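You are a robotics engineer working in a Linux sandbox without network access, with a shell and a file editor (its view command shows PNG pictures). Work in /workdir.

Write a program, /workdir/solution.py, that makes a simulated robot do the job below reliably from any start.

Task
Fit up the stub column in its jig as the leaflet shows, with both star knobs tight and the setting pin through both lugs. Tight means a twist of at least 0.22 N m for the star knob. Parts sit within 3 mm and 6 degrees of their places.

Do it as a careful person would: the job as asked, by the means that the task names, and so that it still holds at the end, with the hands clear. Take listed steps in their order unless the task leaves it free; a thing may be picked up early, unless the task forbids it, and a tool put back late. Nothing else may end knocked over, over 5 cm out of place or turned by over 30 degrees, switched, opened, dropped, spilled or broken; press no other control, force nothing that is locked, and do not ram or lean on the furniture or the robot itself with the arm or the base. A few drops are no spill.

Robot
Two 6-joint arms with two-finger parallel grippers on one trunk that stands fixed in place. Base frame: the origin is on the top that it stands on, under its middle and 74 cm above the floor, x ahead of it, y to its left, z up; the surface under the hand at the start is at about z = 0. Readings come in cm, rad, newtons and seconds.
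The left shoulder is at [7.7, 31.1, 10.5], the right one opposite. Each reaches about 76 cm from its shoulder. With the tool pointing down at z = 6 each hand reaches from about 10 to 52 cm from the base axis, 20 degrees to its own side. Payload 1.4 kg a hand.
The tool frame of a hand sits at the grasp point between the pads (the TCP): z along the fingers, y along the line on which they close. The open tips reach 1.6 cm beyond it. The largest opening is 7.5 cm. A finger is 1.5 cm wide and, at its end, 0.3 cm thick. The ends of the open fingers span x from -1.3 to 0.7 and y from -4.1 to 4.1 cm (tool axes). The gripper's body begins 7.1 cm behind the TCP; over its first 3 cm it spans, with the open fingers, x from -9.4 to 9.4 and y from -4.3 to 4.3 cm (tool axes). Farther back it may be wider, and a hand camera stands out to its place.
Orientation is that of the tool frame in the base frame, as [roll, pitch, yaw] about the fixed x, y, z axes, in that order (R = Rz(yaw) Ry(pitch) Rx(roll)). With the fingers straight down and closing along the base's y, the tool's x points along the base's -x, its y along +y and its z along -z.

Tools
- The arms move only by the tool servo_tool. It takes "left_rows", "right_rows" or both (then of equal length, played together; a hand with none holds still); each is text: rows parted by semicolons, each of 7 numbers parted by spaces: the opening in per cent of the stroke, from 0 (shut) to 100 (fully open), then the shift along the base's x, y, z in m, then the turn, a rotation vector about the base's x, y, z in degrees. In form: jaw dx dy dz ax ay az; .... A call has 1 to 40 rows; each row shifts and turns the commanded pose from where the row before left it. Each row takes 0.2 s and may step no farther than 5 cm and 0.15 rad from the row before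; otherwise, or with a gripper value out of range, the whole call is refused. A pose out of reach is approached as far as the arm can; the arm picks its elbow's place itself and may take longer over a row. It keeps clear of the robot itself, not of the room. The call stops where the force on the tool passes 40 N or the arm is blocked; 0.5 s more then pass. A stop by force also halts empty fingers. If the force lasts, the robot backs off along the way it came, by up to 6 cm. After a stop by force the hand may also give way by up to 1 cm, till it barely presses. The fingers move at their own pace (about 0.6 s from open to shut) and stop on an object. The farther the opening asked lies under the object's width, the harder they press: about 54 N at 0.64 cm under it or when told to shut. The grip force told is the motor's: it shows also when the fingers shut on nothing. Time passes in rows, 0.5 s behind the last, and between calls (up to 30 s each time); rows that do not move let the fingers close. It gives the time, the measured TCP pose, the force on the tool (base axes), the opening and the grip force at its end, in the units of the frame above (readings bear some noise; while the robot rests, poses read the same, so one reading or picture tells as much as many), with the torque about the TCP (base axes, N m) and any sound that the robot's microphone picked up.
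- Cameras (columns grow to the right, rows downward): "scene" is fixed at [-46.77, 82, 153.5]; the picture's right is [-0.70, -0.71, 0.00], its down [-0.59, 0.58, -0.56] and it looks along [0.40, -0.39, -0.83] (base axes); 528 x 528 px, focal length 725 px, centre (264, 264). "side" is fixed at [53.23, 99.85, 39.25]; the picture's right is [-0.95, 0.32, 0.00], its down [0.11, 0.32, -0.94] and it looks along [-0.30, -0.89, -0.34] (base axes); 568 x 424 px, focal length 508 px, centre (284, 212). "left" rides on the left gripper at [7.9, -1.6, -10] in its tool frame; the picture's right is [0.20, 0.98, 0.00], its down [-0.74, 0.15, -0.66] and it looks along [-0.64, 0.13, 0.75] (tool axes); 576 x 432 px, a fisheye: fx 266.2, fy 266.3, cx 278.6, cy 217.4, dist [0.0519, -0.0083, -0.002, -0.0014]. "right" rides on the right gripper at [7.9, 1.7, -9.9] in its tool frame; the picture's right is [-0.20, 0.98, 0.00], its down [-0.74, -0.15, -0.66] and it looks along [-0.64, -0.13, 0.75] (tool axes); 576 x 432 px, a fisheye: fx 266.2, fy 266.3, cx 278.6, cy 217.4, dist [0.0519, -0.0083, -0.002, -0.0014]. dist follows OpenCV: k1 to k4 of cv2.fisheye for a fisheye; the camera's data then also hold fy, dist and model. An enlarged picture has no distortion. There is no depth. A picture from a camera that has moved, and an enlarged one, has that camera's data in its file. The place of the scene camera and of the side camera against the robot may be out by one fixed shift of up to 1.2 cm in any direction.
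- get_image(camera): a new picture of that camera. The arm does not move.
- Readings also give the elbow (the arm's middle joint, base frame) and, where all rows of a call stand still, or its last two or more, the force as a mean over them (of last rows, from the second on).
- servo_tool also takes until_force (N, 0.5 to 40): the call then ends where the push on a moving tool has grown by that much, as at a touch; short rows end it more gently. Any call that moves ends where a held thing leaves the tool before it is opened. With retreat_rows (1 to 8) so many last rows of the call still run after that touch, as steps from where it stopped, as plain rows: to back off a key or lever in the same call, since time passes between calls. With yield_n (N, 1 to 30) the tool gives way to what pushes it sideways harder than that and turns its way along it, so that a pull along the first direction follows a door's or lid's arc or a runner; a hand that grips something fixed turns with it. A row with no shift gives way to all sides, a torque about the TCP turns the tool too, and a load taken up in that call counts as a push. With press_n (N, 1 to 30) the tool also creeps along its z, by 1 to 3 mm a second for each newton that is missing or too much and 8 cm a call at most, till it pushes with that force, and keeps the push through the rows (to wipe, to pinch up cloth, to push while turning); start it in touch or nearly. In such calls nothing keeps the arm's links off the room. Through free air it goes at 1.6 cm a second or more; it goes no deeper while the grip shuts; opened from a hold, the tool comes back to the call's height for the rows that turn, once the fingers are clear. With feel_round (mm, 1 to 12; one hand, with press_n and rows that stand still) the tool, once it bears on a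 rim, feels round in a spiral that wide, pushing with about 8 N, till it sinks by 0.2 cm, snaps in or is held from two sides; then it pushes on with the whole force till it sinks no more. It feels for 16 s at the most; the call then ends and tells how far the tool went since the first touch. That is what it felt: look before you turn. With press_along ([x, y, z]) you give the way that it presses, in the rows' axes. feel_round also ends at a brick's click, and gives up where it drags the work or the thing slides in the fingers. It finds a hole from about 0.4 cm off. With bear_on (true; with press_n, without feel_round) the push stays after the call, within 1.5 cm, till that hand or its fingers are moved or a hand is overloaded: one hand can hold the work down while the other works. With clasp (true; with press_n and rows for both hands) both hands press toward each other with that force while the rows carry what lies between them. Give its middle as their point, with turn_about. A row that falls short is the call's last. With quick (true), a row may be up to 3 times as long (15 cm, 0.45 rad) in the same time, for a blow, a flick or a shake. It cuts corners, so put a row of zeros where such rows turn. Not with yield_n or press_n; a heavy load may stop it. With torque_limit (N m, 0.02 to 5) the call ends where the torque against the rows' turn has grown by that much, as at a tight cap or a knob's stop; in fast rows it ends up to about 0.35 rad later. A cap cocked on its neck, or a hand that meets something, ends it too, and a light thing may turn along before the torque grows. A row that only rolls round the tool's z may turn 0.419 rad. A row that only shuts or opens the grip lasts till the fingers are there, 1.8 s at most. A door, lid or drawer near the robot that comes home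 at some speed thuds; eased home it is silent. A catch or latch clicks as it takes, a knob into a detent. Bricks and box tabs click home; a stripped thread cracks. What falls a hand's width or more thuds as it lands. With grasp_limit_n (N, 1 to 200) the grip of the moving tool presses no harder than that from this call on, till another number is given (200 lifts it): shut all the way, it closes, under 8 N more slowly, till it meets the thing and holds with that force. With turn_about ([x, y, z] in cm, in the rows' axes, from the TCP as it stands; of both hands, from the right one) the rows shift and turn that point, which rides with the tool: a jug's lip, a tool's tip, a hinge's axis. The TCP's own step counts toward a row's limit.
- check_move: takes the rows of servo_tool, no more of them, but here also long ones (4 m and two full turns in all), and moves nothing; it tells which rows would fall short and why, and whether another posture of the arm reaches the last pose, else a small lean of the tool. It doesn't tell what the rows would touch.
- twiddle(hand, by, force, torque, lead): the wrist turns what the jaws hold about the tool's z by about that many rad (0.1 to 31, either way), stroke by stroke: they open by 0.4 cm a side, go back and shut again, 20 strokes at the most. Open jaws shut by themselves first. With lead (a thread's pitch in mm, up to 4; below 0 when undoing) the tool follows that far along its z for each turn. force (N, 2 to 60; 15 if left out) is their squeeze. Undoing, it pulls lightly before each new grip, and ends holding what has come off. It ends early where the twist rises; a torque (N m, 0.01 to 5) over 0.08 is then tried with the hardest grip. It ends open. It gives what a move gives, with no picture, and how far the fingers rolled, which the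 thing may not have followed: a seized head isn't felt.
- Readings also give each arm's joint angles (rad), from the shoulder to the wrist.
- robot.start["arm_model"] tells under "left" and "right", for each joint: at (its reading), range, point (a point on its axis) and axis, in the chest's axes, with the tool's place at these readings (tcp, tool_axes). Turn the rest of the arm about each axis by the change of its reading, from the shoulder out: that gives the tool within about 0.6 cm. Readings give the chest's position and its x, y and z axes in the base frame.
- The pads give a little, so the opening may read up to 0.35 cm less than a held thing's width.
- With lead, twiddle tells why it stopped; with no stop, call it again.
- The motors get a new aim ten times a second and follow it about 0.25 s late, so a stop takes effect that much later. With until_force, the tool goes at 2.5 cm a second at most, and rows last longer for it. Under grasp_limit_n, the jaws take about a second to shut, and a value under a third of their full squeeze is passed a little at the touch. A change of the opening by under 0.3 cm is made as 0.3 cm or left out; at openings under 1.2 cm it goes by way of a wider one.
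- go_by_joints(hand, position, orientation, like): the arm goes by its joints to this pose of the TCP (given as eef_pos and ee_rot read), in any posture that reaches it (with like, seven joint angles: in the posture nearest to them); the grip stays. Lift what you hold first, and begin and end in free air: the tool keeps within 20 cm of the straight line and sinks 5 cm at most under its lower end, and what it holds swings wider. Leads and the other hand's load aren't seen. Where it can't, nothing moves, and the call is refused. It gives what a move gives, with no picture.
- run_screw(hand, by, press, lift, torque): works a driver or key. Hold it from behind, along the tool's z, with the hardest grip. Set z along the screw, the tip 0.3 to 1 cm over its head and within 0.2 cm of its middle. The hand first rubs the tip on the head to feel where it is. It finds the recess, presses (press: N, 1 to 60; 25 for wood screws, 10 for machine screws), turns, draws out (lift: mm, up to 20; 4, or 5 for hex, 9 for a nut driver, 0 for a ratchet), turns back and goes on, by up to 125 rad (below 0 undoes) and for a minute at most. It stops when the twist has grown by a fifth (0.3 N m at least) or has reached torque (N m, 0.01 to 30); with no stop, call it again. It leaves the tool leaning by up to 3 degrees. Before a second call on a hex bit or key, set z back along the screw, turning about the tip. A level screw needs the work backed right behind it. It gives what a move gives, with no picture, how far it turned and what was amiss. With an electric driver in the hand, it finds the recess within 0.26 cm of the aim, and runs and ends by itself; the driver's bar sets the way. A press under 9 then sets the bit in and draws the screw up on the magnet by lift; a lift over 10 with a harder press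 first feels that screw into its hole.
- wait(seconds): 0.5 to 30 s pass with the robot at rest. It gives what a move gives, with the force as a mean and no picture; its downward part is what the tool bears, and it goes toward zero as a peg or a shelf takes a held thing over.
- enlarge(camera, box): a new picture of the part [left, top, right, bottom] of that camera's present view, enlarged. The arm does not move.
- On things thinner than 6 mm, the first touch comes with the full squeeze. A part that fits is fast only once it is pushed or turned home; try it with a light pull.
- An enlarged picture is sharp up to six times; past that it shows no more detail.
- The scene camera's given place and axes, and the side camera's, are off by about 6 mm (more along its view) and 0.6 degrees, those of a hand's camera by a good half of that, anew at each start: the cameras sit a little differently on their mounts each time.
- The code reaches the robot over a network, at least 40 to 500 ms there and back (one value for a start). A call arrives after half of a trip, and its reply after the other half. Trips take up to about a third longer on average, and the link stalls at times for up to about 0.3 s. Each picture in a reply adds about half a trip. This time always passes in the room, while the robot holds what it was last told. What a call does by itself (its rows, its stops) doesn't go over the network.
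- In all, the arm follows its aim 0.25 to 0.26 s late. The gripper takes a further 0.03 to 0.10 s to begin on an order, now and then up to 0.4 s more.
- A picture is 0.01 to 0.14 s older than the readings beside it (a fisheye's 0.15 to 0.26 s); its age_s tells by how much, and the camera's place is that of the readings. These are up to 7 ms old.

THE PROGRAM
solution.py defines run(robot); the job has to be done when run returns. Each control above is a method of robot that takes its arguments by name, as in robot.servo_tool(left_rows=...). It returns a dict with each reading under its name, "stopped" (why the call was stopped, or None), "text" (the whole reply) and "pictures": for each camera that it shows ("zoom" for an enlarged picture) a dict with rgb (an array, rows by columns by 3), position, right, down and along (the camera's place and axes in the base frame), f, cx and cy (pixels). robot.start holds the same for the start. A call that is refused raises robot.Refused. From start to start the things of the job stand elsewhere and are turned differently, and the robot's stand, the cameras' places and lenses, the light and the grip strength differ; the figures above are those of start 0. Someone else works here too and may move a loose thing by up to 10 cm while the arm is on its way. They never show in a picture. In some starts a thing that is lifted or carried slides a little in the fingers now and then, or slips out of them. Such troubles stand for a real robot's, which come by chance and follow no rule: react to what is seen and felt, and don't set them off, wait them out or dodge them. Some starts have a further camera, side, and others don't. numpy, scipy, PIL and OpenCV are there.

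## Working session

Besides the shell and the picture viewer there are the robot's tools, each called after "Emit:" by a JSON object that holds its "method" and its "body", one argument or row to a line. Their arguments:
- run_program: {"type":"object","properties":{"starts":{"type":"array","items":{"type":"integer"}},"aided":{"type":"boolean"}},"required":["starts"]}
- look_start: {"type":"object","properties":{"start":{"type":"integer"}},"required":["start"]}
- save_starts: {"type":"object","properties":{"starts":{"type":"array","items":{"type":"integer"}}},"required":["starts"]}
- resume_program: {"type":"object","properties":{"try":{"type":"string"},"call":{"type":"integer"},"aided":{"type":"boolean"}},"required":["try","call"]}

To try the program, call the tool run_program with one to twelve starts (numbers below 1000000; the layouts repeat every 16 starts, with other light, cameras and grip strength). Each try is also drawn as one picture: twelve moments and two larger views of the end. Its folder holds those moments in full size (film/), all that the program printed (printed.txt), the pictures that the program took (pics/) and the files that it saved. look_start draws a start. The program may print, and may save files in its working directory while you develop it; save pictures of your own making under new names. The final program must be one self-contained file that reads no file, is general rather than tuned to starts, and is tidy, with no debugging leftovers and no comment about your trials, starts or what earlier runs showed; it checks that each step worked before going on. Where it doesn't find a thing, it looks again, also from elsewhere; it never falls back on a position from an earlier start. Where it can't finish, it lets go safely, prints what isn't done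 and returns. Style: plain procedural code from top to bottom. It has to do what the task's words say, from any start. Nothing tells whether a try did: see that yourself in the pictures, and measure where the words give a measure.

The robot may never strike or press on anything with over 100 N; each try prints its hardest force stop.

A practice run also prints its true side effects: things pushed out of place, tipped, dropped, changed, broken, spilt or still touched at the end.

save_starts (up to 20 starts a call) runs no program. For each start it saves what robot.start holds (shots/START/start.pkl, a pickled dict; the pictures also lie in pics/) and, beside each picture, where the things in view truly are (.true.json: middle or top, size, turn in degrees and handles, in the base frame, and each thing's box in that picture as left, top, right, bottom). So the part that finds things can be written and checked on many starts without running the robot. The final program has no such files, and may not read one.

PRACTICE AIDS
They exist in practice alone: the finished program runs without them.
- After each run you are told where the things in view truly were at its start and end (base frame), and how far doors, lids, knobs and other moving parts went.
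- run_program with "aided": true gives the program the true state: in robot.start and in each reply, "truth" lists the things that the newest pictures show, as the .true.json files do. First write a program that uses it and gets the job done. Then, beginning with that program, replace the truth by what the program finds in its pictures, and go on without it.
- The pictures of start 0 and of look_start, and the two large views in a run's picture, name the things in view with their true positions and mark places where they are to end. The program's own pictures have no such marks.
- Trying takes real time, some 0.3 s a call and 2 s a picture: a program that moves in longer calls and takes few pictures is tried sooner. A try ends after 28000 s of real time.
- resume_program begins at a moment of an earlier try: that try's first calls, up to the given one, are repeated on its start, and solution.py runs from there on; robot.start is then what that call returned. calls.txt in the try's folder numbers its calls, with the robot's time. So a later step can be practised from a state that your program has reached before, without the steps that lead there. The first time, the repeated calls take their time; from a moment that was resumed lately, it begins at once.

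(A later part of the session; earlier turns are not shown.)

```bash
cd /workdir; cat dev/arm.py; cat dev/kin.py
```

```text
from parts import *

# ---------------------------------------------------------------- keeping clear
# The cell is a dict: the robot, its newest readings, the things (a scene) and each hand's calibration and load.

STROKE = 7.5
STAND = [block(0, 0, 11, 11, 0, 9), block(-3, 0, 9, 9, 9, 30), block(-8, 0, 14, 16, 30, 80)] + [
    b for side in BOTH for b in (block(6, 30 * side, 8.5, 8.5, 0, 14), block(5.5, 30 * side, 8.5, 21, 0, 1))]
ARM_BALLS = {1: [(0, 0, 0, 5.5), (0, 0, 5, 5), (0, 0, 10, 4.3), (0, 0, 16, 4.3), (0, 0, 21, 4.3)],
             2: [(0, 0, 0, 5.2), (5, 0, 5, 4.6), (11, 0, 6, 4), (17, 0, 6, 4), (24.5, 0, 6, 4.6)],
             3: [(0, 0, -7.4, 4.6), (4, 0, -7.4, 3.6), (-4, 0, -7.4, 3.6)]}


class Trouble(Exception):
    """A step did not work."""


def other(hand):
    return 'right' if hand == 'left' else 'left'


def kind_of(name):
    return name.split()[0]


def hand_balls(hand, opening):
    """Balls, as x, y, z and radius in the tool frame, that wrap the gripper and its camera."""
    z = np.r_[np.arange(1.6, -2, -0.45), -2.6, -3.4, -4.4, -5.4]
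    front, back, inner, outer = (np.interp(z, *np.array(FINGER).T[[0, k]]) for k in range(1, 5))
    front = np.maximum(front, 0.5)
    balls = [np.c_[x, side * (opening / 2 + y), z, 0 * z] for side in BOTH
             for x, y in ((front, inner), (front, outer), (back, inner), (back, inner + 0.3), ((front + back) / 2, outer * 0.8))]
    balls.append([(x, y, -7.4, 1.1) for x in np.linspace(-8.5, 0, 6) for y in np.linspace(-4, 4, 6)])
    balls.append([(0, side * (opening / 2 + 1.7), -6.8, 1.1) for side in BOTH])
    balls.append([(-4.4, 0, z, 3.6) for z in (-11, -14, -17)])
    balls.append([(x, -SIDE[hand] * (0.2 * x), z, r) for x, z, r in ((1, -11, 1.8), (3.5, -11, 1.5), (5.8, -11, 1.6), (8.3, -10.5, 2.1))])
    return np.vstack(balls)


def thing_balls(kind, M):
    points = []
    for frame, half in BLOCKS[kind]:
        grid = np.meshgrid(*(np.linspace(-h, h, int(np.ceil(h / 0.8)) + 1) for h in half))
        grid = np.stack(grid, -1).reshape(-1, 3)
        points.append(apply(M @ frame, grid[(np.abs(grid) > half - 1e-6).sum(1) > 1]))
    points = np.vstack(points)
    return np.c_[points, np.zeros(len(points))]


def carried(frames, balls):
    balls = np.asarray(balls, float)
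    centres = balls[:, :3] @ frames[:, :3, :3].transpose(0, 2, 1) + frames[:, None, :3, 3]
    return np.concatenate([centres, np.tile(balls[:, 3:], (len(frames), 1, 1))], 2)


def joints_read(cell, hand):
    a, side = cell['now'][hand + '_joint angles'], SIDE[hand]
    return np.array([-a[0] * side, a[1], a[3], a[4], (a[5] - np.pi / 2) * side, a[6] * side])


def joints_now(cell, hand):
    return joints_read(cell, hand) + cell[hand]['offsets']


def tool_now(cell, hand):
    """Where the tool truly is: the readings, with the joints' offsets and what the last look added."""
    arm, q, drift = cell[hand], joints_read(cell, hand), cell[hand]['drift']
    tool = tool_read(cell['now'], hand) @ inverse(links(DRAWN[hand], q)[-1]) @ links(arm, q + arm['offsets'])[-1]
    return pose(tool[:3, 3] + drift[:3, 3], drift[:3, :3] @ tool[:3, :3])


def hand_blocks(hand, opening, tool):
    """Blocks that wrap a gripper and its camera."""
    blocks = [block(-4.3, 0, 10.6, 10.4, -9, -6.3, tool), block(-4.4, 0, 7.2, 7.2, -20, -9, tool), block(5, -SIDE[hand], 11, 5, -13, -8.4, tool)]
    for low, high in itertools.pairwise((-6.3, -4.6, -3.1, -1.8, -0.7, 0.2, 1, 1.8)):
        back, outer = (np.interp(0.7 * low + 0.3 * high, *np.array(FINGER).T[[0, k]]) for k in (2, 4))
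        blocks += [block((0.45 + back) / 2, side * (opening + outer) / 2, 0.45 - back, outer, low, high, tool) for side in BOTH]
    return blocks


def arm_blocks(cell, hand, q):
    frames = links(cell[hand], q)
    return [block(0, 0, 10, 10, -5, 31, frames[1]), block(11, 0, 36, 10, -4, 11, frames[2]),
            block(0, 0, 15, 10, -12, 4, frames[3])] + hand_blocks(hand, cell['now'][hand + '_grip_width'], frames[6])


def obstacles(cell, hand=None, without=()):
    """The blocks round an arm; if its hand is named, those of the other arm and its load are among them."""
    things = cell['things']
    blocks = STAND + cell['unseen'] + (arm_blocks(cell, other(hand), joints_now(cell, other(hand))) if hand else [])
    for name in things:
        if name not in (*without, *SIDE) and things[name]['parent'] not in ([hand] if hand else SIDE):
            M = placed(things, name)
            blocks = blocks + [(M @ frame, half) for frame, half in BLOCKS[kind_of(name)]]
    return blocks


def gaps_to(frame, half, points):
    """How far points are outside a block, given by its frame and its half sizes."""
    outside = np.abs((points - frame[:3, 3]) @ frame[:3, :3]) - half
    return np.linalg.norm(np.maximum(outside, 0), axis=-1) + np.minimum(outside.max(-1), 0)


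def clearance(cell, hand, q, balls, blocks):
    """The least gap, for each row of joint angles, between the arm and the table, the blocks and itself."""
    frames = links(cell[hand], np.atleast_2d(q))
    limbs = np.concatenate([carried(frames[k], b) for k, b in ARM_BALLS.items()], 1)
    gripper = carried(frames[-1], balls)
    own = gripper[:, (balls[:, 3] > 0) & (balls[:, 3] < 3)][:, :, None] - limbs[:, None, :10] * (1, 1, 1, -1)
    least = (np.linalg.norm(own[..., :3], axis=3) - own[..., 3]).min((1, 2), initial=9) + 2
    everything = np.concatenate([limbs[:, 5:], gripper], 1)
    centres, radii = everything[..., :3], everything[..., 3]
    least = np.minimum(least, (centres[..., 2] - radii).min(1))
    for frame, half in blocks:
        if half.max() > 7 or gaps_to(frame, half, frames[-1][:, :3, 3]).min() < 25:
            least = np.minimum(least, (gaps_to(frame, half, centres) - radii).min(1))
    return least


def leeway(arm, q):
    """How far the nearest joint, or its reading, is from its limit."""
    if q is None:
        return -1.0
    both = np.array([q, q - arm['offsets']])
    return np.minimum(both - LOWEST, HIGHEST - both).min()


def load_balls(cell, hand):
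    balls = [hand_balls(hand, cell['now'][hand + '_grip_width'])]
    for name, thing in cell['things'].items():
        if thing['parent'] == hand:
            balls.append(thing_balls(kind_of(name), thing['at']))
    return np.vstack(balls)


def between(a, b, step=0.04):
    return np.linspace(a, b, int(np.abs(b - a).max() / step) + 2)


def route(cell, hand, goal):
    """Joint angles to pass through, so that the arm and its load stay clear on the way to the goal.
    Random paths grow from both ends till two can be joined; the berth is lessened where none can."""
    start, balls, blocks = joints_now(cell, hand), load_balls(cell, hand), obstacles(cell, hand)
    ends, rng = np.array([start, goal]), np.random.default_rng(len(cell['failures']))
    places, gaps = links(cell[hand], ends)[-1][:, :3, 3], clearance(cell, hand, ends, balls, blocks)

    def free(a, b):
        for step in (0.2, 0.03):
            q = between(a, b, step)
            away = np.linalg.norm(links(cell[hand], q)[-1][:, None, :3, 3] - places, axis=2)
            if (clearance(cell, hand, q, balls, blocks) < np.minimum(berth, (gaps - 0.15 + 0.06 * berth * away).min(1))).any():
                return False
        return True

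    def length(path):
        return np.linalg.norm(np.diff(path, axis=0), axis=1).sum()

    for berth in (2.5, 1.6, 1.0):
        if free(start, goal):
            return [start, goal]
        trees, found = ([[start]], [[goal]]), []
        for count in range(500):
            side = count % 2
            path = trees[side][int(len(trees[side]) * rng.random() ** 2)]
            step = rng.normal(size=6) * (0.3, 0.25, 0.3, 0.3, 0.3, 0.4) + rng.random() * np.array([0, -0.6, 0, 0.1, 0, 0])
            q = np.clip(path[-1] + rng.uniform(0.1, 0.7 + count / 500) * step, LOWEST + 0.15, HIGHEST - 0.15)
            if q[2] > 0.4 and free(path[-1], q):
                trees[side].append(path + [q])
                joins = sorted((path + [q] + rest[::-1] for rest in trees[1 - side]), key=length)
                found += [join[::1 - 2 * side] for join in joins[:3] if free(q, join[len(path) + 1])]
            if len(found) > 5 or found and count > 150:
                break
        if found:
            path = min(found, key=length)
            for k in range(len(path) - 2, 0, -1):
                if free(path[k - 1], path[k + 1]):
                    del path[k]
            return path
    raise Trouble(f'the {hand} arm has no clear way')


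# ---------------------------------------------------------------- moving

def step_between(a, b):
    """The shift, and the turn about the TCP, from one pose to another, in the base's axes."""
    return np.r_[b[:3, 3] - a[:3, 3], Rotation.from_matrix(b[:3, :3] @ a[:3, :3].T).as_rotvec()]


def servo(cell, hand, steps, **options):
    jaw = 100 * cell[hand]['jaw'] / STROKE
    rows = [' '.join(f'{v:.5f}' for v in (jaw, *step[:3] / 100, *np.degrees(step[3:]))) for step in np.array(steps, float)]
    for first in range(0, len(rows), 40):
        try:
            cell['now'] = cell['robot'].servo_tool(**{hand + '_rows': ';'.join(rows[first:first + 40])}, **options)
        except cell['robot'].Refused as refusal:
            note('REFUSED', refusal)
            return str(refusal)
        if cell['now']['stopped']:
            note('STOP', hand, cell['now']['stopped'], cell['now'][hand + '_wrist_force'], cell['now'][hand + '_eef_pos'])
            break
    cell['things'][hand]['at'] = tool_now(cell, hand)
    return cell['now']['stopped']


def eased(count):
    """From 0 to 1 in so many gentle steps, and one more to come to rest."""
    t = np.r_[np.linspace(0, 1, count + 1), 1]
    return t * t * (3 - 2 * t)


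def travel(cell, hand, goal):
    """Goes through free air to these joint angles."""
    if leeway(cell[hand], goal) < -0.01:
        raise Trouble(f'the {hand} arm falls short')
    cell[hand]['drift'] = np.eye(4)
    path = np.array(route(cell, hand, goal)) - cell[hand]['offsets']
    # The arm sags more as it stretches, so each leg is short and begins from a new reading.
    legs = [np.linspace(a, b, int(np.abs(b - a)[1:3].max() / 0.5) + 2)[1:] for a, b in zip(path, path[1:])]
    for stop in np.vstack(legs):
        start = joints_read(cell, hand)
        tools = links(DRAWN[hand], np.linspace(start, stop, 21))[-1]
        pace = np.abs([step_between(a, b) for a, b in zip(tools, tools[1:])])
        count = int(30 * max(np.linalg.norm(pace[:, :3], axis=1).max() / 3.5, np.linalg.norm(pace[:, 3:], axis=1).max() / 0.13)) + 3
        tools = links(DRAWN[hand], start + eased(count)[:, None] * (stop - start))[-1]
        if servo(cell, hand, [step_between(a, b) for a, b in zip(tools, tools[1:])]):
            raise Trouble(f'the {hand} arm was stopped on its way')
    reach = np.linalg.norm(tool_now(cell, hand)[:2, 3] - DRAWN[hand]['foot'][:2])
    cell[hand]['drift'] = shift(z=-0.015 * max(reach - 30, 0))


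def come_to_rest(cell, hand):
    for _ in range(8):
        before = cell['now'][hand + '_eef_pos']
        cell['now'] = cell['robot'].wait(seconds=0.5)
        if np.linalg.norm(np.subtract(cell['now'][hand + '_eef_pos'], before)) < 0.04:
            break
        note('   swings', np.subtract(cell['now'][hand + '_eef_pos'], before))
    cell['things'][hand]['at'] = tool_now(cell, hand)


def step_to(cell, hand, tool):
    """The step of the readings that takes the true tool to this pose."""
    step = step_between(tool_now(cell, hand), tool)
    read, true = jacobian(DRAWN[hand], joints_read(cell, hand)), jacobian(cell[hand], joints_now(cell, hand))
    weights = np.array([1, 1, 1, 20, 20, 20])
    A = true * weights[:, None]
    return step + (read - true) @ np.linalg.solve(A.T @ A + 0.5 * np.eye(6), A.T @ (step * weights))


def glide(cell, hand, tool, speed=1.0, **options):
    """Goes straight to a pose close by, by so many cm a row."""
    step = step_to(cell, hand, tool)
    count = int(1.5 * max(np.linalg.norm(step[:3]) / speed, np.linalg.norm(step[3:]) / 0.06)) + 1
    return servo(cell, hand, np.diff(eased(count))[:, None] * step, **options)


def sweep(cell, hand, tools, **options):
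    """Moves the tool as from each of these poses to the next."""
    drift = cell[hand]['drift']
    q = [joints_for(cell[hand], pose(M[:3, 3] - drift[:3, 3], drift[:3, :3].T @ M[:3, :3])) for M in tools]
    if any(angles is None for angles in q):
        raise Trouble(f'the {hand} arm falls short')
    tools = links(DRAWN[hand], np.array(q) - cell[hand]['offsets'])[-1]
    return servo(cell, hand, [step_between(a, b) for a, b in zip(tools, tools[1:])] + [np.zeros(6)], **options)


def rise(cell, hand, height, rows=3):
    return servo(cell, hand, np.outer(np.diff(eased(rows)), (0, 0, height, 0, 0, 0)))


def miss(cell, hand, tool, point=(0, 0, 0)):
    """How far, in cm and degrees, a point of the tool is from where this pose would put it."""
    step = step_between(tool_now(cell, hand) @ shift(*point), tool @ shift(*point))
    return np.linalg.norm(step[:3]), np.degrees(np.linalg.norm(step[3:]))


def settle(cell, hand, tool, within=0.1, point=(0, 0, 0), tries=6):
    """Goes to a pose close by and nudges the tool until it rests there in spite of the joints' friction; eases off if it is held up."""
    far, turned = miss(cell, hand, tool)
    if (far > 0.8 or turned > 4) and glide(cell, hand, tool, 0.8):
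        raise Trouble(f'something is in the way of the {hand} hand')
    start, sent = tool_read(cell['now'], hand), np.zeros(6)
    for _ in range(tries):
        far, turned = miss(cell, hand, tool, point)
        step = step_to(cell, hand, tool)
        if far < within and turned < 0.2 + 6 * within or far > 5 or turned > 14 or servo(cell, hand, np.outer([0.5, 0.4, 0, 0], step)):
            return
        sent += 0.9 * step
        lost = sent - step_between(start, tool_read(cell['now'], hand))
        if np.linalg.norm(lost[:3]) > 0.75:
            note('   held up', lost)
            servo(cell, hand, np.outer([-0.4, -0.3, 0], lost))
            return


def open_to(cell, hand, opening, **options):
    cell[hand]['jaw'] = float(np.clip(opening, 0, STROKE))
    servo(cell, hand, np.zeros((3, 6)), **options)
    return cell['now'][hand + '_grip_width']
from geo import *

# ---------------------------------------------------------------- the arms

SIDE = {'left': 1.0, 'right': -1.0}
DOWN = pose(rotation=np.diag([-1.0, 1.0, -1.0]))
UPPER_ARM, FOREARM, WRIST = 26.4, (24.5, 6.0), 7.4
DRAWN = {hand: {'foot': np.array([6, 30 * side, 10.5]), 'pads': np.array([-4.4, 0, -16.63])} for hand, side in SIDE.items()}
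LOWEST = np.array([-2.5, -1.536, 0.035, -1.536, -1.536, -2.06])
HIGHEST = np.array([2.5, 2.059, 3.054, 1.536, 1.536, 2.06])


def spin(axis, angle):
    i, j = (axis + 1) % 3, (axis + 2) % 3
    M = np.zeros(np.shape(angle) + (4, 4))
    M[..., axis, axis] = M[..., 3, 3] = 1
    M[..., i, i] = M[..., j, j] = np.cos(angle)
    M[..., j, i] = np.sin(angle)
    M[..., i, j] = -M[..., j, i]
    return M


def links(arm, q):
    """The frames of the six joints and of the tool, for one set of angles or for many."""
    frames = [pose(arm['foot']) @ spin(2, q[..., 0])]
    frames.append(frames[-1] @ shift(2) @ spin(1, q[..., 1]))
    frames.append(frames[-1] @ shift(z=UPPER_ARM) @ spin(1, q[..., 2] - np.pi / 2))
    frames.append(frames[-1] @ shift(FOREARM[0], 0, FOREARM[1]) @ spin(1, q[..., 3] - np.pi / 2))
    frames.append(frames[-1] @ shift(z=-WRIST) @ spin(0, q[..., 4]))
    frames.append(frames[-1] @ spin(2, q[..., 5]))
    return frames + [frames[-1] @ pose(arm['pads']) @ DOWN]


def jacobian(arm, q):
    frames = links(arm, q)
    axes = np.array([frame[:3, axis] for frame, axis in zip(frames, (2, 1, 1, 1, 0, 2))])
    levers = frames[-1][:3, 3] - np.array([frame[:3, 3] for frame in frames[:6]])
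    return np.vstack([np.cross(axes, levers).T, axes.T])


def joints_for(arm, tool):
    """The joint angles for a tool pose, limits aside; None beyond the arm's length."""
    wrist = tool @ DOWN @ pose(-arm['pads'])
    x, y, z = wrist[:3, 3] - arm['foot']
    yaw = np.arctan2(y, x)
    R = spin(2, -yaw)[:3, :3] @ wrist[:3, :3]
    pitch = np.arctan2(R[0, 2], R[2, 2])
    r, z = np.hypot(x, y) - 2 + WRIST * np.sin(pitch), z + WRIST * np.cos(pitch)
    forearm = np.hypot(*FOREARM)
    cosine = (r * r + z * z - UPPER_ARM ** 2 - forearm ** 2) / (2 * UPPER_ARM * forearm)
    if abs(cosine) > 1:
        return None
    bend = np.arccos(cosine)
    shoulder = np.arctan2(r, z) - np.arctan2(forearm * np.sin(bend), UPPER_ARM + forearm * cosine)
    elbow = bend + np.arctan2(FOREARM[1], FOREARM[0])
    return np.array([yaw, shoulder, elbow, pitch + np.pi - shoulder - elbow,
                     -np.arcsin(np.clip(R[1, 2], -1, 1)), np.arctan2(R[1, 0], R[1, 1])])


def aimed(position, heading, lean=0.0):
    """A tool pose whose camera looks toward the heading; the fingers lean forward from straight down."""
    return flat(*position, heading) @ turn('y', -lean) @ DOWN


def tool_read(reply, hand):
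    return pose(reply[hand + '_eef_pos'], Rotation.from_euler('xyz', reply[hand + '_ee_rot']).as_matrix())
```

```bash
cd /workdir; sed -n 1,330p dev/handle.py
```

```text
from plan import *

# ---------------------------------------------------------------- close looks

LOOSE = doubt(0.6, 0.6, yaw=3)
SEATED = doubt(0.04, 0.04, 0.01, 0.3, 0.3, 0.6)
UNSEATED = doubt(0.2, 0.2, 0.2, 3, 3, 3)
GRIPPED = doubt(0.06, 0.04, 0.06, 0.7, 1, 0.7)
SLIPPED = doubt(0.5, 0.05, 0.5, 2, 10, 2)


def in_own_frame(at, root):
    """A doubt about the parent's origin and axes, as it is in the frame of a child at that pose."""
    back = at[:3, :3].T
    return np.block([[back, back @ np.cross(at[:3, 3], np.eye(3))], [np.zeros((3, 3)), back]]) @ root


def corners_of(things, name):
    return apply(placed(things, name), things[name]['mesh']['edges'][:, 0])


def put(things, name, parent, at, homed=True):
    """Notes where a thing is. A home is a pose that it keeps to, so that the errors of many looks do not add up."""
    things[name].update(parent=parent, at=at, home=at if homed else None)


def attach(things, name, parent):
    put(things, name, parent, inverse(placed(things, parent)) @ placed(things, name), False)


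def home_of(n):
    return n['at'] if n.get('home') is None else n['home']


def loosen(n, root):
    """Frees a node about its home, beginning from where it stands."""
    n.update(at=home_of(n), root=root, u=np.linalg.lstsq(root, to_twist(inverse(home_of(n)) @ n['at']), rcond=None)[0])


def turn_tabs(things, scene, picture):
    """Turns the post by a right angle, or end for end, if its tabs show better that way."""
    turns, scores = [end @ turn('z', a) for end in (np.eye(4), shift(z=10) @ turn('x', 180)) for a in (0, 90)], []
    for M in local(scene['post']) @ np.array(turns):
        seen = outline(dict(scene, post=dict(scene['post'], at=M, root=None)), picture, 'camera', 3)
        rows = (seen['owner'] == 'post') & (seen['own'][:, 2] > 10.1) & (M[2, 2] > -0.7)
        offsets, strengths = edges_near(picture, seen['pixels'][rows], seen['normals'][rows], 3) if rows.any() else np.zeros((2, 1, 1))
        scores.append((strengths * np.exp(-0.25 * offsets ** 2)).max(1).sum() / (len(offsets) + 8))
    note('post tabs', np.array(scores))
    best = turns[np.argmax(np.add(scores, (0.05, 0, -0.05, -0.05)))]
    scene['post'].update(at=local(scene['post']) @ best, u=np.zeros(6))
    things['post']['at'] = things['post']['at'] @ best


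def merit(n):
    return n['matched'] - 0.4 * n['expected']


def better(scene, second, name):
    """The second of two fitted scenes if it shows a node clearly better than the first."""
    return second if merit(second[name]) > merit(scene[name]) + 0.025 * scene[name]['expected'] else scene


def second_try(scene, views, name, root, judged):
    """Searches afresh for one node of a fit; gives the scene that shows the judged node better."""
    second = {key: dict(n) for key, n in scene.items()}
    second[name].update(root=root, u=np.zeros(6))
    if len(views) > 1 and second[name]['parent'] not in SIDE:
        search(second, name, *views[0])
        fit(second, views[:1], (3, 2))
        second[name].update(at=local(second[name]), root=root / 3, u=np.zeros(6))
    search(second, name, *views[-1], blurs=(12, 7, 4, 2) if len(views) > 1 else (6, 4, 2, 1), count=1000)
    second[name].update(at=local(second[name]), root=root, u=np.zeros(6))
    fit(second, views, (6, 4, 2), 6)
    note('AGAIN', name, judged, share(scene[judged]), share(second[judged]), merit(scene[judged]), merit(second[judged]))
    return better(scene, second, judged)


def follow_slide(scene, views, name):
    """Tries a held thing farther and farther down between the fingers; gives the scene that shows it best."""
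    down, best = -unit(placed(scene, scene[name]['parent'])[2, :3] * (1, 0, 1)), scene
    for far in np.arange(0.25, 3.3, 0.3):
        second, at = {key: dict(n) for key, n in scene.items()}, pose(far * down) @ local(scene[name])
        second[name].update(at=at, root=in_own_frame(at, 2 * GRIPPED), u=np.zeros(6))
        fit(second, views[:1], (4,))
        fit(second, views, (8, 4, 2), 6)
        note('   slide', far, share(second[name]), merit(second[name]), merit(scene[name]))
        best = better(best, second, name)
    return best


def levelled(M, before):
    """The pose M of a thing that has only slid and turned on the bench since it stood as before."""
    return flat(*M[:2, 3], before[2, 3], yaw_of(M @ inverse(before))) @ pose(rotation=before[:3, :3])


def surroundings(cell, hand, anchor, unsure):
    """The nodes that a look fits: what the hand holds and what stands with the anchor. Other things near by only hide."""
    things, near = cell['things'], {}
    for name in things:
        top = lineage(things, name)[-1]
        if name == anchor == other(hand):
            near[name] = dict(things[name], mesh=fingers_mesh(cell['now'][name + '_grip_width']))
        elif top in (hand, anchor) and name != hand:
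            near[name] = dict(things[name], at=things[name]['at'] if top == hand or name in unsure else home_of(things[name]), root=None)
        elif top not in SIDE and np.linalg.norm(things[top]['at'][:2, 3] - things[hand]['at'][:2, 3]) < 22:
            near[name] = dict(things[name], root=None, traced=False)
    return near


def look(cell, hand, focus, points=None, unsure=None, rough=False):
    """Fits the hand, its load and what stands with the focus to new pictures; gives the share of the focus's edges
    that were found, or None where it is out of sight. An enlarged picture is added round the points, if there are any."""
    views = [(wide_picture(cell, hand), 'camera')]
    things, arm, tool, unsure = cell['things'], cell[hand], tool_now(cell, hand), unsure or {}
    anchor = lineage(things, focus)[-1]
    near = surroundings(cell, hand, anchor, unsure)
    held = [name for name in near if near[name]['parent'] == hand]
    scene = scene_of(cell, hand, tool, cell['now'][hand + '_grip_width'], near, doubt(0.3, 0.3, 0.3, 0.7, 0.7, 0.7))
    if anchor in (*SIDE, 'jig'):
        lost, wide = hand, doubt(0.7, 0.7, 0.5, 1, 1, 1.5)
    else:
        lost, wide = anchor, doubt(1, 1, 0.5, yaw={'knob': 15, 'holder': 2, 'rest': 2}.get(kind_of(anchor), 5))
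        scene[lost]['root'] = LOOSE
    if rough and anchor != hand:
        scene[lost]['root'] = wide
        search(scene, lost, *views[0])
    fit(scene, views, (7, 4))
    for name in near:
        if near[name]['traced'] and near[name]['parent']:
            loosen(scene[name], in_own_frame(near[name]['at'], GRIPPED) if name in held else unsure.get(name, SEATED))
    fit(scene, views, (3, 2))
    if points is not None:
        points = apply(placed(scene, focus) @ inverse(placed(things, focus)), points)
        views.append((close_picture(cell, hand, apply(inverse(placed(scene, 'camera')), points)), 'camera'))
        fit(scene, views, (9, 5, 3, 2), 6)
        if focus == 'post' and near['post']['parent'] is None:
            turn_tabs(things, scene, views[1][0])
    judged = focus if focus not in unsure or focus == anchor else near[focus]['parent']
    if anchor != hand and scene[judged]['expected'] > 40 and share(scene[judged]) < 0.55:
        scene = second_try(scene, views, lost, wide, judged)
    for name, root in unsure.items():
        if name != anchor and scene[name]['expected'] > 40 and share(scene[name]) < 0.66:
            scene = second_try(scene, views, name, root, name)
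    for name in held:
        if rough and anchor == hand:
            scene = follow_slide(scene, views, name)
        if scene[name]['expected'] > 40 and share(scene[name]) < 0.62:
            scene = second_try(scene, views, name, in_own_frame(near[name]['at'], SLIPPED), name)
    note('look', snap(scene, views, focus), focus, ' '.join(f"{n[:3]}{n[-1]}={share(scene[n]):.2f}/{scene[n]['expected']:.0f}" for n in near if n in (focus, anchor, *held, *unsure)),
         'hand', np.array(step_between(tool, placed(scene, hand))) * (1, 1, 1, 57.3, 57.3, 57.3))
    found = {name: local(scene[name]) for name in near if share(scene[name]) > 0.38}
    if any(name not in held for name in found):
        found[anchor] = levelled(local(scene[anchor]), things[anchor]['at'])
        things[hand]['at'] = found[anchor] @ inverse(local(scene[anchor])) @ placed(scene, hand)
        arm['drift'] = np.eye(4)
        arm['drift'] = from_twist(step_between(tool_now(cell, hand), things[hand]['at']))
    for name, at in found.items():
        note(*('   moved', name, to_twist(inverse(things[name]['at']) @ at) * (1, 1, 1, 57.3, 57.3, 57.3)) * (name == focus or name in held))
        things[name]['at'] = at
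        if name in held and np.linalg.norm(np.linalg.solve(GRIPPED, to_twist(at @ inverse(home_of(things[name]))))) > 4:
            note('SLID', name, to_twist(at @ inverse(home_of(things[name]))) * (1, 1, 1, 57.3, 57.3, 57.3))
            things[name]['home'] = at
    return share(scene[focus]) if scene[focus]['expected'] > 25 else None


def still_held(cell, name):
    thing = cell['things'][name]
    return thing['parent'] in SIDE and abs(cell['now'][thing['parent'] + '_grip_width'] - thing['grip']['width']) < 0.35


def look_at_load(cell, name):
    """Sees how a thing lies in the fingers, where it may have slid down."""
    things = cell['things']
    hand, corners = things[name]['parent'], corners_of(things, name)
    found = look(cell, hand, name, np.vstack([corners, corners - (0, 0, 2)]), rough=True)
    if not still_held(cell, name) or found is not None and found < 0.38:
        raise Trouble(f'the {name} is not in the fingers')


def inspect(cell, name, unsure=None):
    """Goes to look at a thing from near by and from one of its broad sides; gives the share of its edges that were found."""
    sides = np.array([(0, a * 0.7, 0.7) for a in BOTH]) @ turn('z', yaw_of(placed(cell['things'], name)))[:3, :3].T
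    hand = view(cell, corners_of(cell['things'], name).mean(0), 21, sides=None if name in ('post', *LOADS) else sides)
    if hand is None:
        return 0.0
    look(cell, hand, lineage(cell['things'], name)[-1], rough=True)
    return look(cell, hand, name, corners_of(cell['things'], name), unsure or {name: UNSEATED}) or 0.0


# ---------------------------------------------------------------- finding a lost thing

COLOURS = {'post': 'red', 'knob': 'red', 'pin': 'brass'}


def look_round(cell, target, distance, sides=None):
    """Looks at a point; gives a scene of all known things, fitted to what the hand sees, or None if no hand can."""
    hand, things = view(cell, target, distance, sides=sides), cell['things']
    if hand is None:
        return None
    known = {name: dict(n, root=None if n['parent'] or name == 'jig' else LOOSE / 2)
             for name, n in things.items() if lineage(things, name)[-1] not in SIDE}
    scene = scene_of(cell, hand, tool_now(cell, hand), cell['now'][hand + '_grip_width'], known, doubt(0.4, 0.4, 0.3, 0.7, 0.7, 0.7))
    fit(scene, [(cell['views'][-1]['picture'], 'camera')], (7, 4, 3, 2))
    return scene


def strange(cell, scene, picture, kind, width):
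    """A picture of the newest view with only those edges that border on a kind's colour and that nothing known accounts for."""
    seen, eye, (height, breadth) = cell['views'][-1], placed(scene, 'camera'), picture['rgb'].shape[:2]
    maps = colour_maps(cell, seen)
    mask = cv2.dilate((maps[COLOURS.get(kind, 'grey')] > 0.3).astype(np.uint8), np.ones((7, 7))) * cv2.erode(maps['clear'].astype(np.uint8), np.ones((5, 5)))
    for frame, half in STAND + arm_blocks(cell, other(seen['hand']), joints_now(cell, other(seen['hand']))) + [block(0, 0, 1, 43, 0, 31, placed(scene, 'leaflet') @ inverse(BOARD))]:
        points = apply(inverse(eye) @ frame, np.array(list(itertools.product(np.linspace(-1, 1, 5), repeat=3))) * (half + 0.5))
        if (points[:, 2] > 3).sum() > 3:
            cv2.fillConvexPoly(mask, cv2.convexHull(project(seen['picture'], points[points[:, 2] > 3]).astype(np.int32)), 0)
    rays = sight(picture, np.stack(np.meshgrid(np.arange(breadth), np.arange(height)), -1))
    mask = cv2.remap(mask.astype(np.float32), project(seen['picture'], rays).astype(np.float32), None, cv2.INTER_LINEAR)
    known = np.ones_like(mask)
    columns, rows = outline(scene, picture, 'camera', 2)['pixels'].astype(int).T
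    known[rows, columns] = 0
    mask = (mask * cv2.erode(known, np.ones((width, width))))[..., None]
    return {key: picture[key] for key in picture if key != 'maps'} | {'gradients': {blur: [g * mask for g in gradients(picture, blur)] for blur in (0.8, 1.4)}}


def strange_spots(cell, scene, kind, size, near):
    """The places on the bench round which the newest view has the most edges that may be those of a lost thing."""
    picture = cell['views'][-1]['picture']
    gx, gy = gradients(strange(cell, scene, picture, kind, 7), 0.8)
    rows, columns = np.nonzero((gx * gx + gy * gy).sum(2) > 0.6)
    points = on_level(picture, placed(scene, 'camera'), np.c_[columns, rows], 1.2)
    borders = GROUND[:, 0, 1] - CELL / 2, GROUND[0, :, 0] - CELL / 2
    density = np.pad(np.histogram2d(points[:, 1], points[:, 0], borders)[0], (0, 1)).clip(0, 8) * cv2.erode(cell['bench'], np.ones((5, 5)))
    density = cv2.GaussianBlur(density, (0, 0), size / 4 / CELL) / (1 + (np.linalg.norm(GROUND - near[:2], axis=2) / 20) ** 2)
    spots = []
    while len(spots) < 3 and density.max() > 0.04:
        spots.append(np.r_[GROUND[np.unravel_index(density.argmax(), density.shape)], 1.2])
        note('  spot', spots[-1], density.max())
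        density[np.linalg.norm(GROUND - spots[-1][:2], axis=2) < 0.5 * size + 2] = 0
    return spots


def guesses(kind, picture, eye, spot):
    """Slides the outlines of a thing, lying in many ways, over an enlarged picture of a spot; gives the poses that meet most edges."""
    small = {'rgb': picture['rgb'][::3, ::3], **{key: picture[key] / 3 for key in ('f', 'cx', 'cy')}}
    maps = np.array([cv2.resize(m, None, fx=1 / 3, fy=1 / 3, interpolation=cv2.INTER_AREA) for m in edge_maps(picture, 5)])
    corners, rng, found = MESH[kind]['edges'][:, 0], np.random.default_rng(0), []
    scale = apply(inverse(eye), spot)[2] / small['f']
    half = 2 * int(2 / scale)
    windows = np.lib.stride_tricks.sliding_window_view(np.pad(maps, ((0, 0), (half, half), (half, half))), (2 * half + 1,) * 2, (1, 2))
    for count in range(6000):
        axis, tilt = rng.uniform(0, 360), max(rng.uniform(-50, 50), 0)
        M = turn('zxz', (axis, tilt, rng.uniform(0, 360))) @ RESTING[kind][count % len(RESTING[kind])]
        low, high = apply(M, corners).min(0), apply(M, corners).max(0)
        M = pose((*spot[:2] - (low + high)[:2] / 2, rng.choice((0, 2.2)) - low[2])) @ M
        points, ways, _ = edge_points(small, MESH[kind], inverse(eye) @ M, 4)
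        pixels, ahead = (project(small, apply(inverse(eye) @ M, P)) for P in (points, points + 0.01 * ways))
        bins = np.round(np.arctan2(*((ahead - pixels) * (1, -1)).T) / (np.pi / 8)).astype(int) % 8
        sums = windows[bins, pixels[:, 1].astype(int), pixels[:, 0].astype(int), ::2, ::2].sum(0, dtype=np.int32)
        row, column = np.unravel_index(sums.argmax(), sums.shape)
        aside = eye[:3, :2] @ (2 * np.array([column, row]) - half) * scale
        found.append((sums.max() / 255 - 0.18 * len(pixels), pose(aside) @ M))
    chosen = []
    for _, M in sorted(found, key=lambda entry: -entry[0])[:300]:
        if len(chosen) < 10 and all(np.abs(apply(M, corners) - apply(before, corners)).max() > 1.2 for before in chosen):
            chosen.append(M)
    return chosen


def fit_stray(kind, M, sights, standing):
    """Fits a guess, made in the first of some sights, to all of them; each is a picture and its camera's pose.
    The standing things may hide a part of it. Gives its node."""
    frame = pose(apply(M, middle_of(kind)), sights[0][1][:3, :3])
    scene = {k: node(None, eye, root=doubt(0.12, 0.12) if len(sights) > 1 else None) for k, (_, eye) in enumerate(sights)}
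    scene |= {'frame': node(None, frame, root=doubt(0.2, 0.2, 0.8, 6, 6, 2.5)), kind: node('frame', inverse(frame) @ M, MESH[kind])}
    views = [(picture, k) for k, (picture, _) in enumerate(sights)]
    search(scene, 'frame', *views[-1], blurs=(7, 4, 2.5), count=400)
    if len(sights) > 1:
        search(scene, 0, *views[0], blurs=(7, 4), count=100)
    fit(scene, views, (7, 5, 3))
    scene |= standing
    fit(scene, views, (2,))
    return dict(scene[kind], at=placed(scene, kind))


def lying_at(cell, kind, M):
    """Corrects a seen pose by what is known of it: a thing that is nearly level is level, and it rests on something."""
    middle = middle_of(kind)
    for rest in RESTING[kind]:
        if (M @ inverse(rest))[2, 2] > 0.998 or kind == 'pin' and abs(M[2, 0]) < 0.06:
            level = turn('z', yaw_of(M @ inverse(rest))) @ rest
            M = pose(apply(M, middle) - apply(level, middle)) @ level
    points, blocks = skin(kind, M), obstacles(dict(cell, unseen=[]))
    for height in np.arange(0.6, -0.6, -0.04):
        lowered = points + (0, 0, height)
        if lowered[:, 2].min() < 0.02 or min(gaps_to(frame, half, lowered).min() for frame, half in blocks) < 0.02:
            return shift(z=height) @ M if height < 0.59 else M
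    return M


def recognise(cell, name, spot, size):
    """Looks closely at a spot from above and then from aside; enters the thing among the known ones if two views
    agree that it lies there, and tells whether they do."""
    kind, sides, before = kind_of(name), None, []
    for count in range(3):
        scene = look_round(cell, spot, 18 + size, sides)
        if scene is None:
            return False
        rim = np.vstack([np.c_[circle(*spot[:2], size / 2 + 2), np.full(20, z)] for z in (0.5, 3)])
        picture = close_picture(cell, cell['views'][-1]['hand'], apply(inverse(placed(scene, 'camera')), rim))
        fit(scene, [(cell['views'][-1]['picture'], 'camera'), (picture, 'camera')], (5, 3, 2))
        keep(dict(scene=scene, picture=picture, spot=spot, name=name, size=size, seen={k: v for k, v in cell['views'][-1].items() if k != 'colours'}), 'rec')
        newest = strange(cell, scene, picture, kind, 9), placed(scene, 'camera')
        standing = {'known ' + key: node(None, placed(scene, key), scene[key]['mesh'], traced=False) for key in cell['things'] if key in scene and key not in SIDE}
        fits = sorted((fit_stray(kind, M, [newest], standing) for M in guesses(kind, *newest, spot)), key=merit, reverse=True)[:4]
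        pairs = [fit_stray(kind, n['at'], sights, standing) for earlier, made in before
                 for sights, nodes in (([earlier, newest], made), ([newest, earlier], fits)) for n in nodes]
        best = max(pairs or fits, key=merit)
        note('RECOGNISE', snap({'camera': node(None, newest[1]), 'x': node(None, best['at'], MESH[kind])}, [(picture, 'camera')], name), name, count, spot, [round(float(share(n)), 2) for n in pairs or fits], share(best), best['expected'], best['at'][:3, 2:].T)
        if share(best) > 0.5 - 0.04 * count and pairs:
            M = lying_at(cell, kind, best['at'])
            cell['things'][name] = dict(node(None, M, MESH[kind]), perched=skin(kind, M)[:, 2].min() > 0.5)
            return True
        if max(share(n) for n in fits + [best]) < 0.35:
            return False
        before, spot = [(newest, fits)], apply(best['at'], middle_of(kind)).clip((0, -99, 0), (99, 99, 14))
        heading = np.degrees(np.arctan2(*best['at'][1::-1, 1]))
        sides = np.array([apply(turn('yz', (40, heading + a)), (0, 0, 1)) for a in range(0, 360, 30) if count or abs(wrap(a, 180)) < 31])
        sides = sides[sides @ unit(newest[1][:3, 3] - spot) < 0.85]
    return False
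```

```bash
cd /workdir; cat solution.py; cat dev/full.py; cat dev/drops.py; cat dev/devtools.py
```

```text
import os; os.environ["OPENBLAS_NUM_THREADS"]="1"
import sys; sys.path.insert(0,'/workdir/dev')
from handle import *
def run(robot):
    cell=new_cell(robot); cell['unseen']=[]; rng=np.random.default_rng(0); out=[]
    for hand in SIDE:
        glide(cell, hand, shift(-2, 0, 5) @ tool_now(cell, hand) @ turn('y', -12), 2); park(cell,hand)
    hand='left'; come_to_rest(cell,hand); q0=joints_read(cell,hand); A=dict(DRAWN[hand],offsets=np.zeros(6))
    while len(out)<500:
        if len(out)%3==2: c,r=np.array([0,0]),rng.uniform(8,18); a=rng.uniform(-40,60)
        else: c,r=np.array([6,30]),rng.uniform(7,17); a=rng.uniform(-110,110)
        end=np.r_[c+r*np.array([np.cos(np.radians(a)),sine(a)]),rng.uniform(2,6)]
        T=aimed(end,rng.uniform(0,360),rng.uniform(-40,40)); a=np.degrees(np.arctan2(end[1]-30,end[0]-6))
        way=np.r_[(end[:2]-c)/r,0]
        Ts=[pose(way*d)@T for d in np.arange(12,-.1,-.6)]
        qs=[joints_for(A,M) for M in Ts]
        if any(leeway(A,q)<.06 for q in qs): continue
        Ts=list(links(A,np.linspace(q0,qs[0],12))[-1])+Ts[1:]
        rows=';'.join(' '.join(f'{v:.5f}' for v in (50,*s[:3]/100,*np.degrees(s[3:]))) for s in (step_between(a,b) for a,b in zip(Ts,Ts[1:])))
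        try: t=robot.check_move(left_rows=rows)['text']
        except robot.Refused as e: t='REFUSED '+str(e)
        out.append((np.array(qs),t))
    pickle.dump(out,open('keep.pkl','wb'))
import os; os.environ["OPENBLAS_NUM_THREADS"]="1"
import sys; sys.path.insert(0,'/workdir/dev')
from handle import *
from devtools import *
import traceback
def run(robot):
    cell=new_cell(Counted(robot))
    try:
        survey(cell)
        checkpoint(cell,'survey')
        fit_up(cell)
    except Exception as e:
        note(traceback.format_exc()); checkpoint(cell,'fail'); print('FAIL',repr(e))
import os; os.environ["OPENBLAS_NUM_THREADS"]="1"
import sys; sys.path.insert(0,'/workdir/dev')
from handle import *
import handle
from devtools import *
import traceback
CHANCE={'sole':.5,'strap':.3,'knob':.7,'post':.6,'gusset':.6,'head':.6,'lug':.7,'pin':.8}
def run(robot):
    cell=new_cell(Counted(robot))
    rng=np.random.default_rng(int(abs(robot.start['left_eef_pos'][0]*1000+robot.start['pictures']['left']['rgb'].sum()%997)))
    seen=set(); carry0,bring0=handle.carry,handle.bring
    def carry(cell,name,plan):
        hand=plan['hand']
        if name not in seen:
            seen.add(name)
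            if rng.random()<CHANCE[kind_of(name)]:
                M,back=goal_of(cell,plan),inverse(cell['things'][name]['at'])
                qs=[joints_for(cell[hand],lifted(kind_of(name),plan['place'],M,m)@back) for m in (2,1,0)]
                path=route(cell,hand,next(q for q in qs if q is not None))
                dense=np.vstack([between(a,b,0.02) for a,b in zip(path,path[1:])]); f=rng.uniform(0.05,1)
                travel(cell,hand,dense[int(f*(len(dense)-1))])
                open_to(cell,hand,plan['grip']['width']+1.0); open_to(cell,hand,0)
                note('DROP',name,f,placed(cell['things'],name)[:3,3],'t',cell['now']['time'])
                raise Trouble('dropped')
        carry0(cell,name,plan)
    def bring(cell,name,goal,stops):
        try: bring0(cell,name,goal,stops)
        except Exception as e:
            note('GIVEUP',name,traceback.format_exc()); checkpoint(cell,'giveup'+name); print('GIVEUP',name,repr(e))
            if kind_of(name) in ('sole','post','head','lug','pin'): raise
            cell['unseen']=[]
            if name in cell['things'] and cell['things'][name]['parent'] in SIDE: set_aside(cell,name)
    handle.carry,handle.bring=carry,bring
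    handle.screw_down=lambda *a:None; handle.true_up=lambda *a:None
    try:
        survey(cell); checkpoint(cell,'survey'); fit_up(cell)
    except Exception as e:
        note(traceback.format_exc()); checkpoint(cell,'fail'); print('FAIL',repr(e))
# dev only: call counting, checkpoints, overlays
import pickle, copy, os, glob, cv2, numpy as np
class Counted:
    def __init__(self, robot, calls=0):
        self._r, self.calls, self.start, self.Refused = robot, calls, robot.start, robot.Refused
    def __getattr__(self, name):
        f = getattr(self._r, name)
        def call(**kw):
            self.calls += 1
            return f(**kw)
        return call
def slim(picture):
    return {k: v for k, v in picture.items() if k not in ('gradients', 'maps')}
def checkpoint(cell, label):
    c = {k: v for k, v in cell.items() if k != 'robot'}
    c['views'] = [dict({k: v for k, v in s.items() if k != 'colours'}, picture=slim(s['picture'])) for s in cell['views']]
    c['now'] = {k: v for k, v in cell['now'].items() if k != 'pictures'}
    c['calls'] = cell['robot'].calls
    pickle.dump(c, open(f'cell_{label}.pkl'.replace(' ', ''), 'wb'))
    with open('log.txt', 'a') as f: print('== checkpoint', label, 'call', c['calls'], 'time', cell['now']['time'], file=f)
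def restore(robot, path):
    cell = pickle.load(open(path, 'rb'))
    cell['robot'] = Counted(robot, cell['calls'])
    from parts import MESH
    for n, t in cell['things'].items():
        if t['mesh'] is not None: t['mesh'] = MESH[n.split()[0]]
    from plan import GOALS, ALIKE, inverse
    for n, (kind, k) in cell['done'].items():
        t = cell['things'][n]
        if kind != 'knob' and 'home' not in t:
            t['home'] = min((GOALS[kind][k]['at'] @ a for a in ALIKE[kind]), key=lambda M: np.abs(M - t['at']).sum())
    return cell
```

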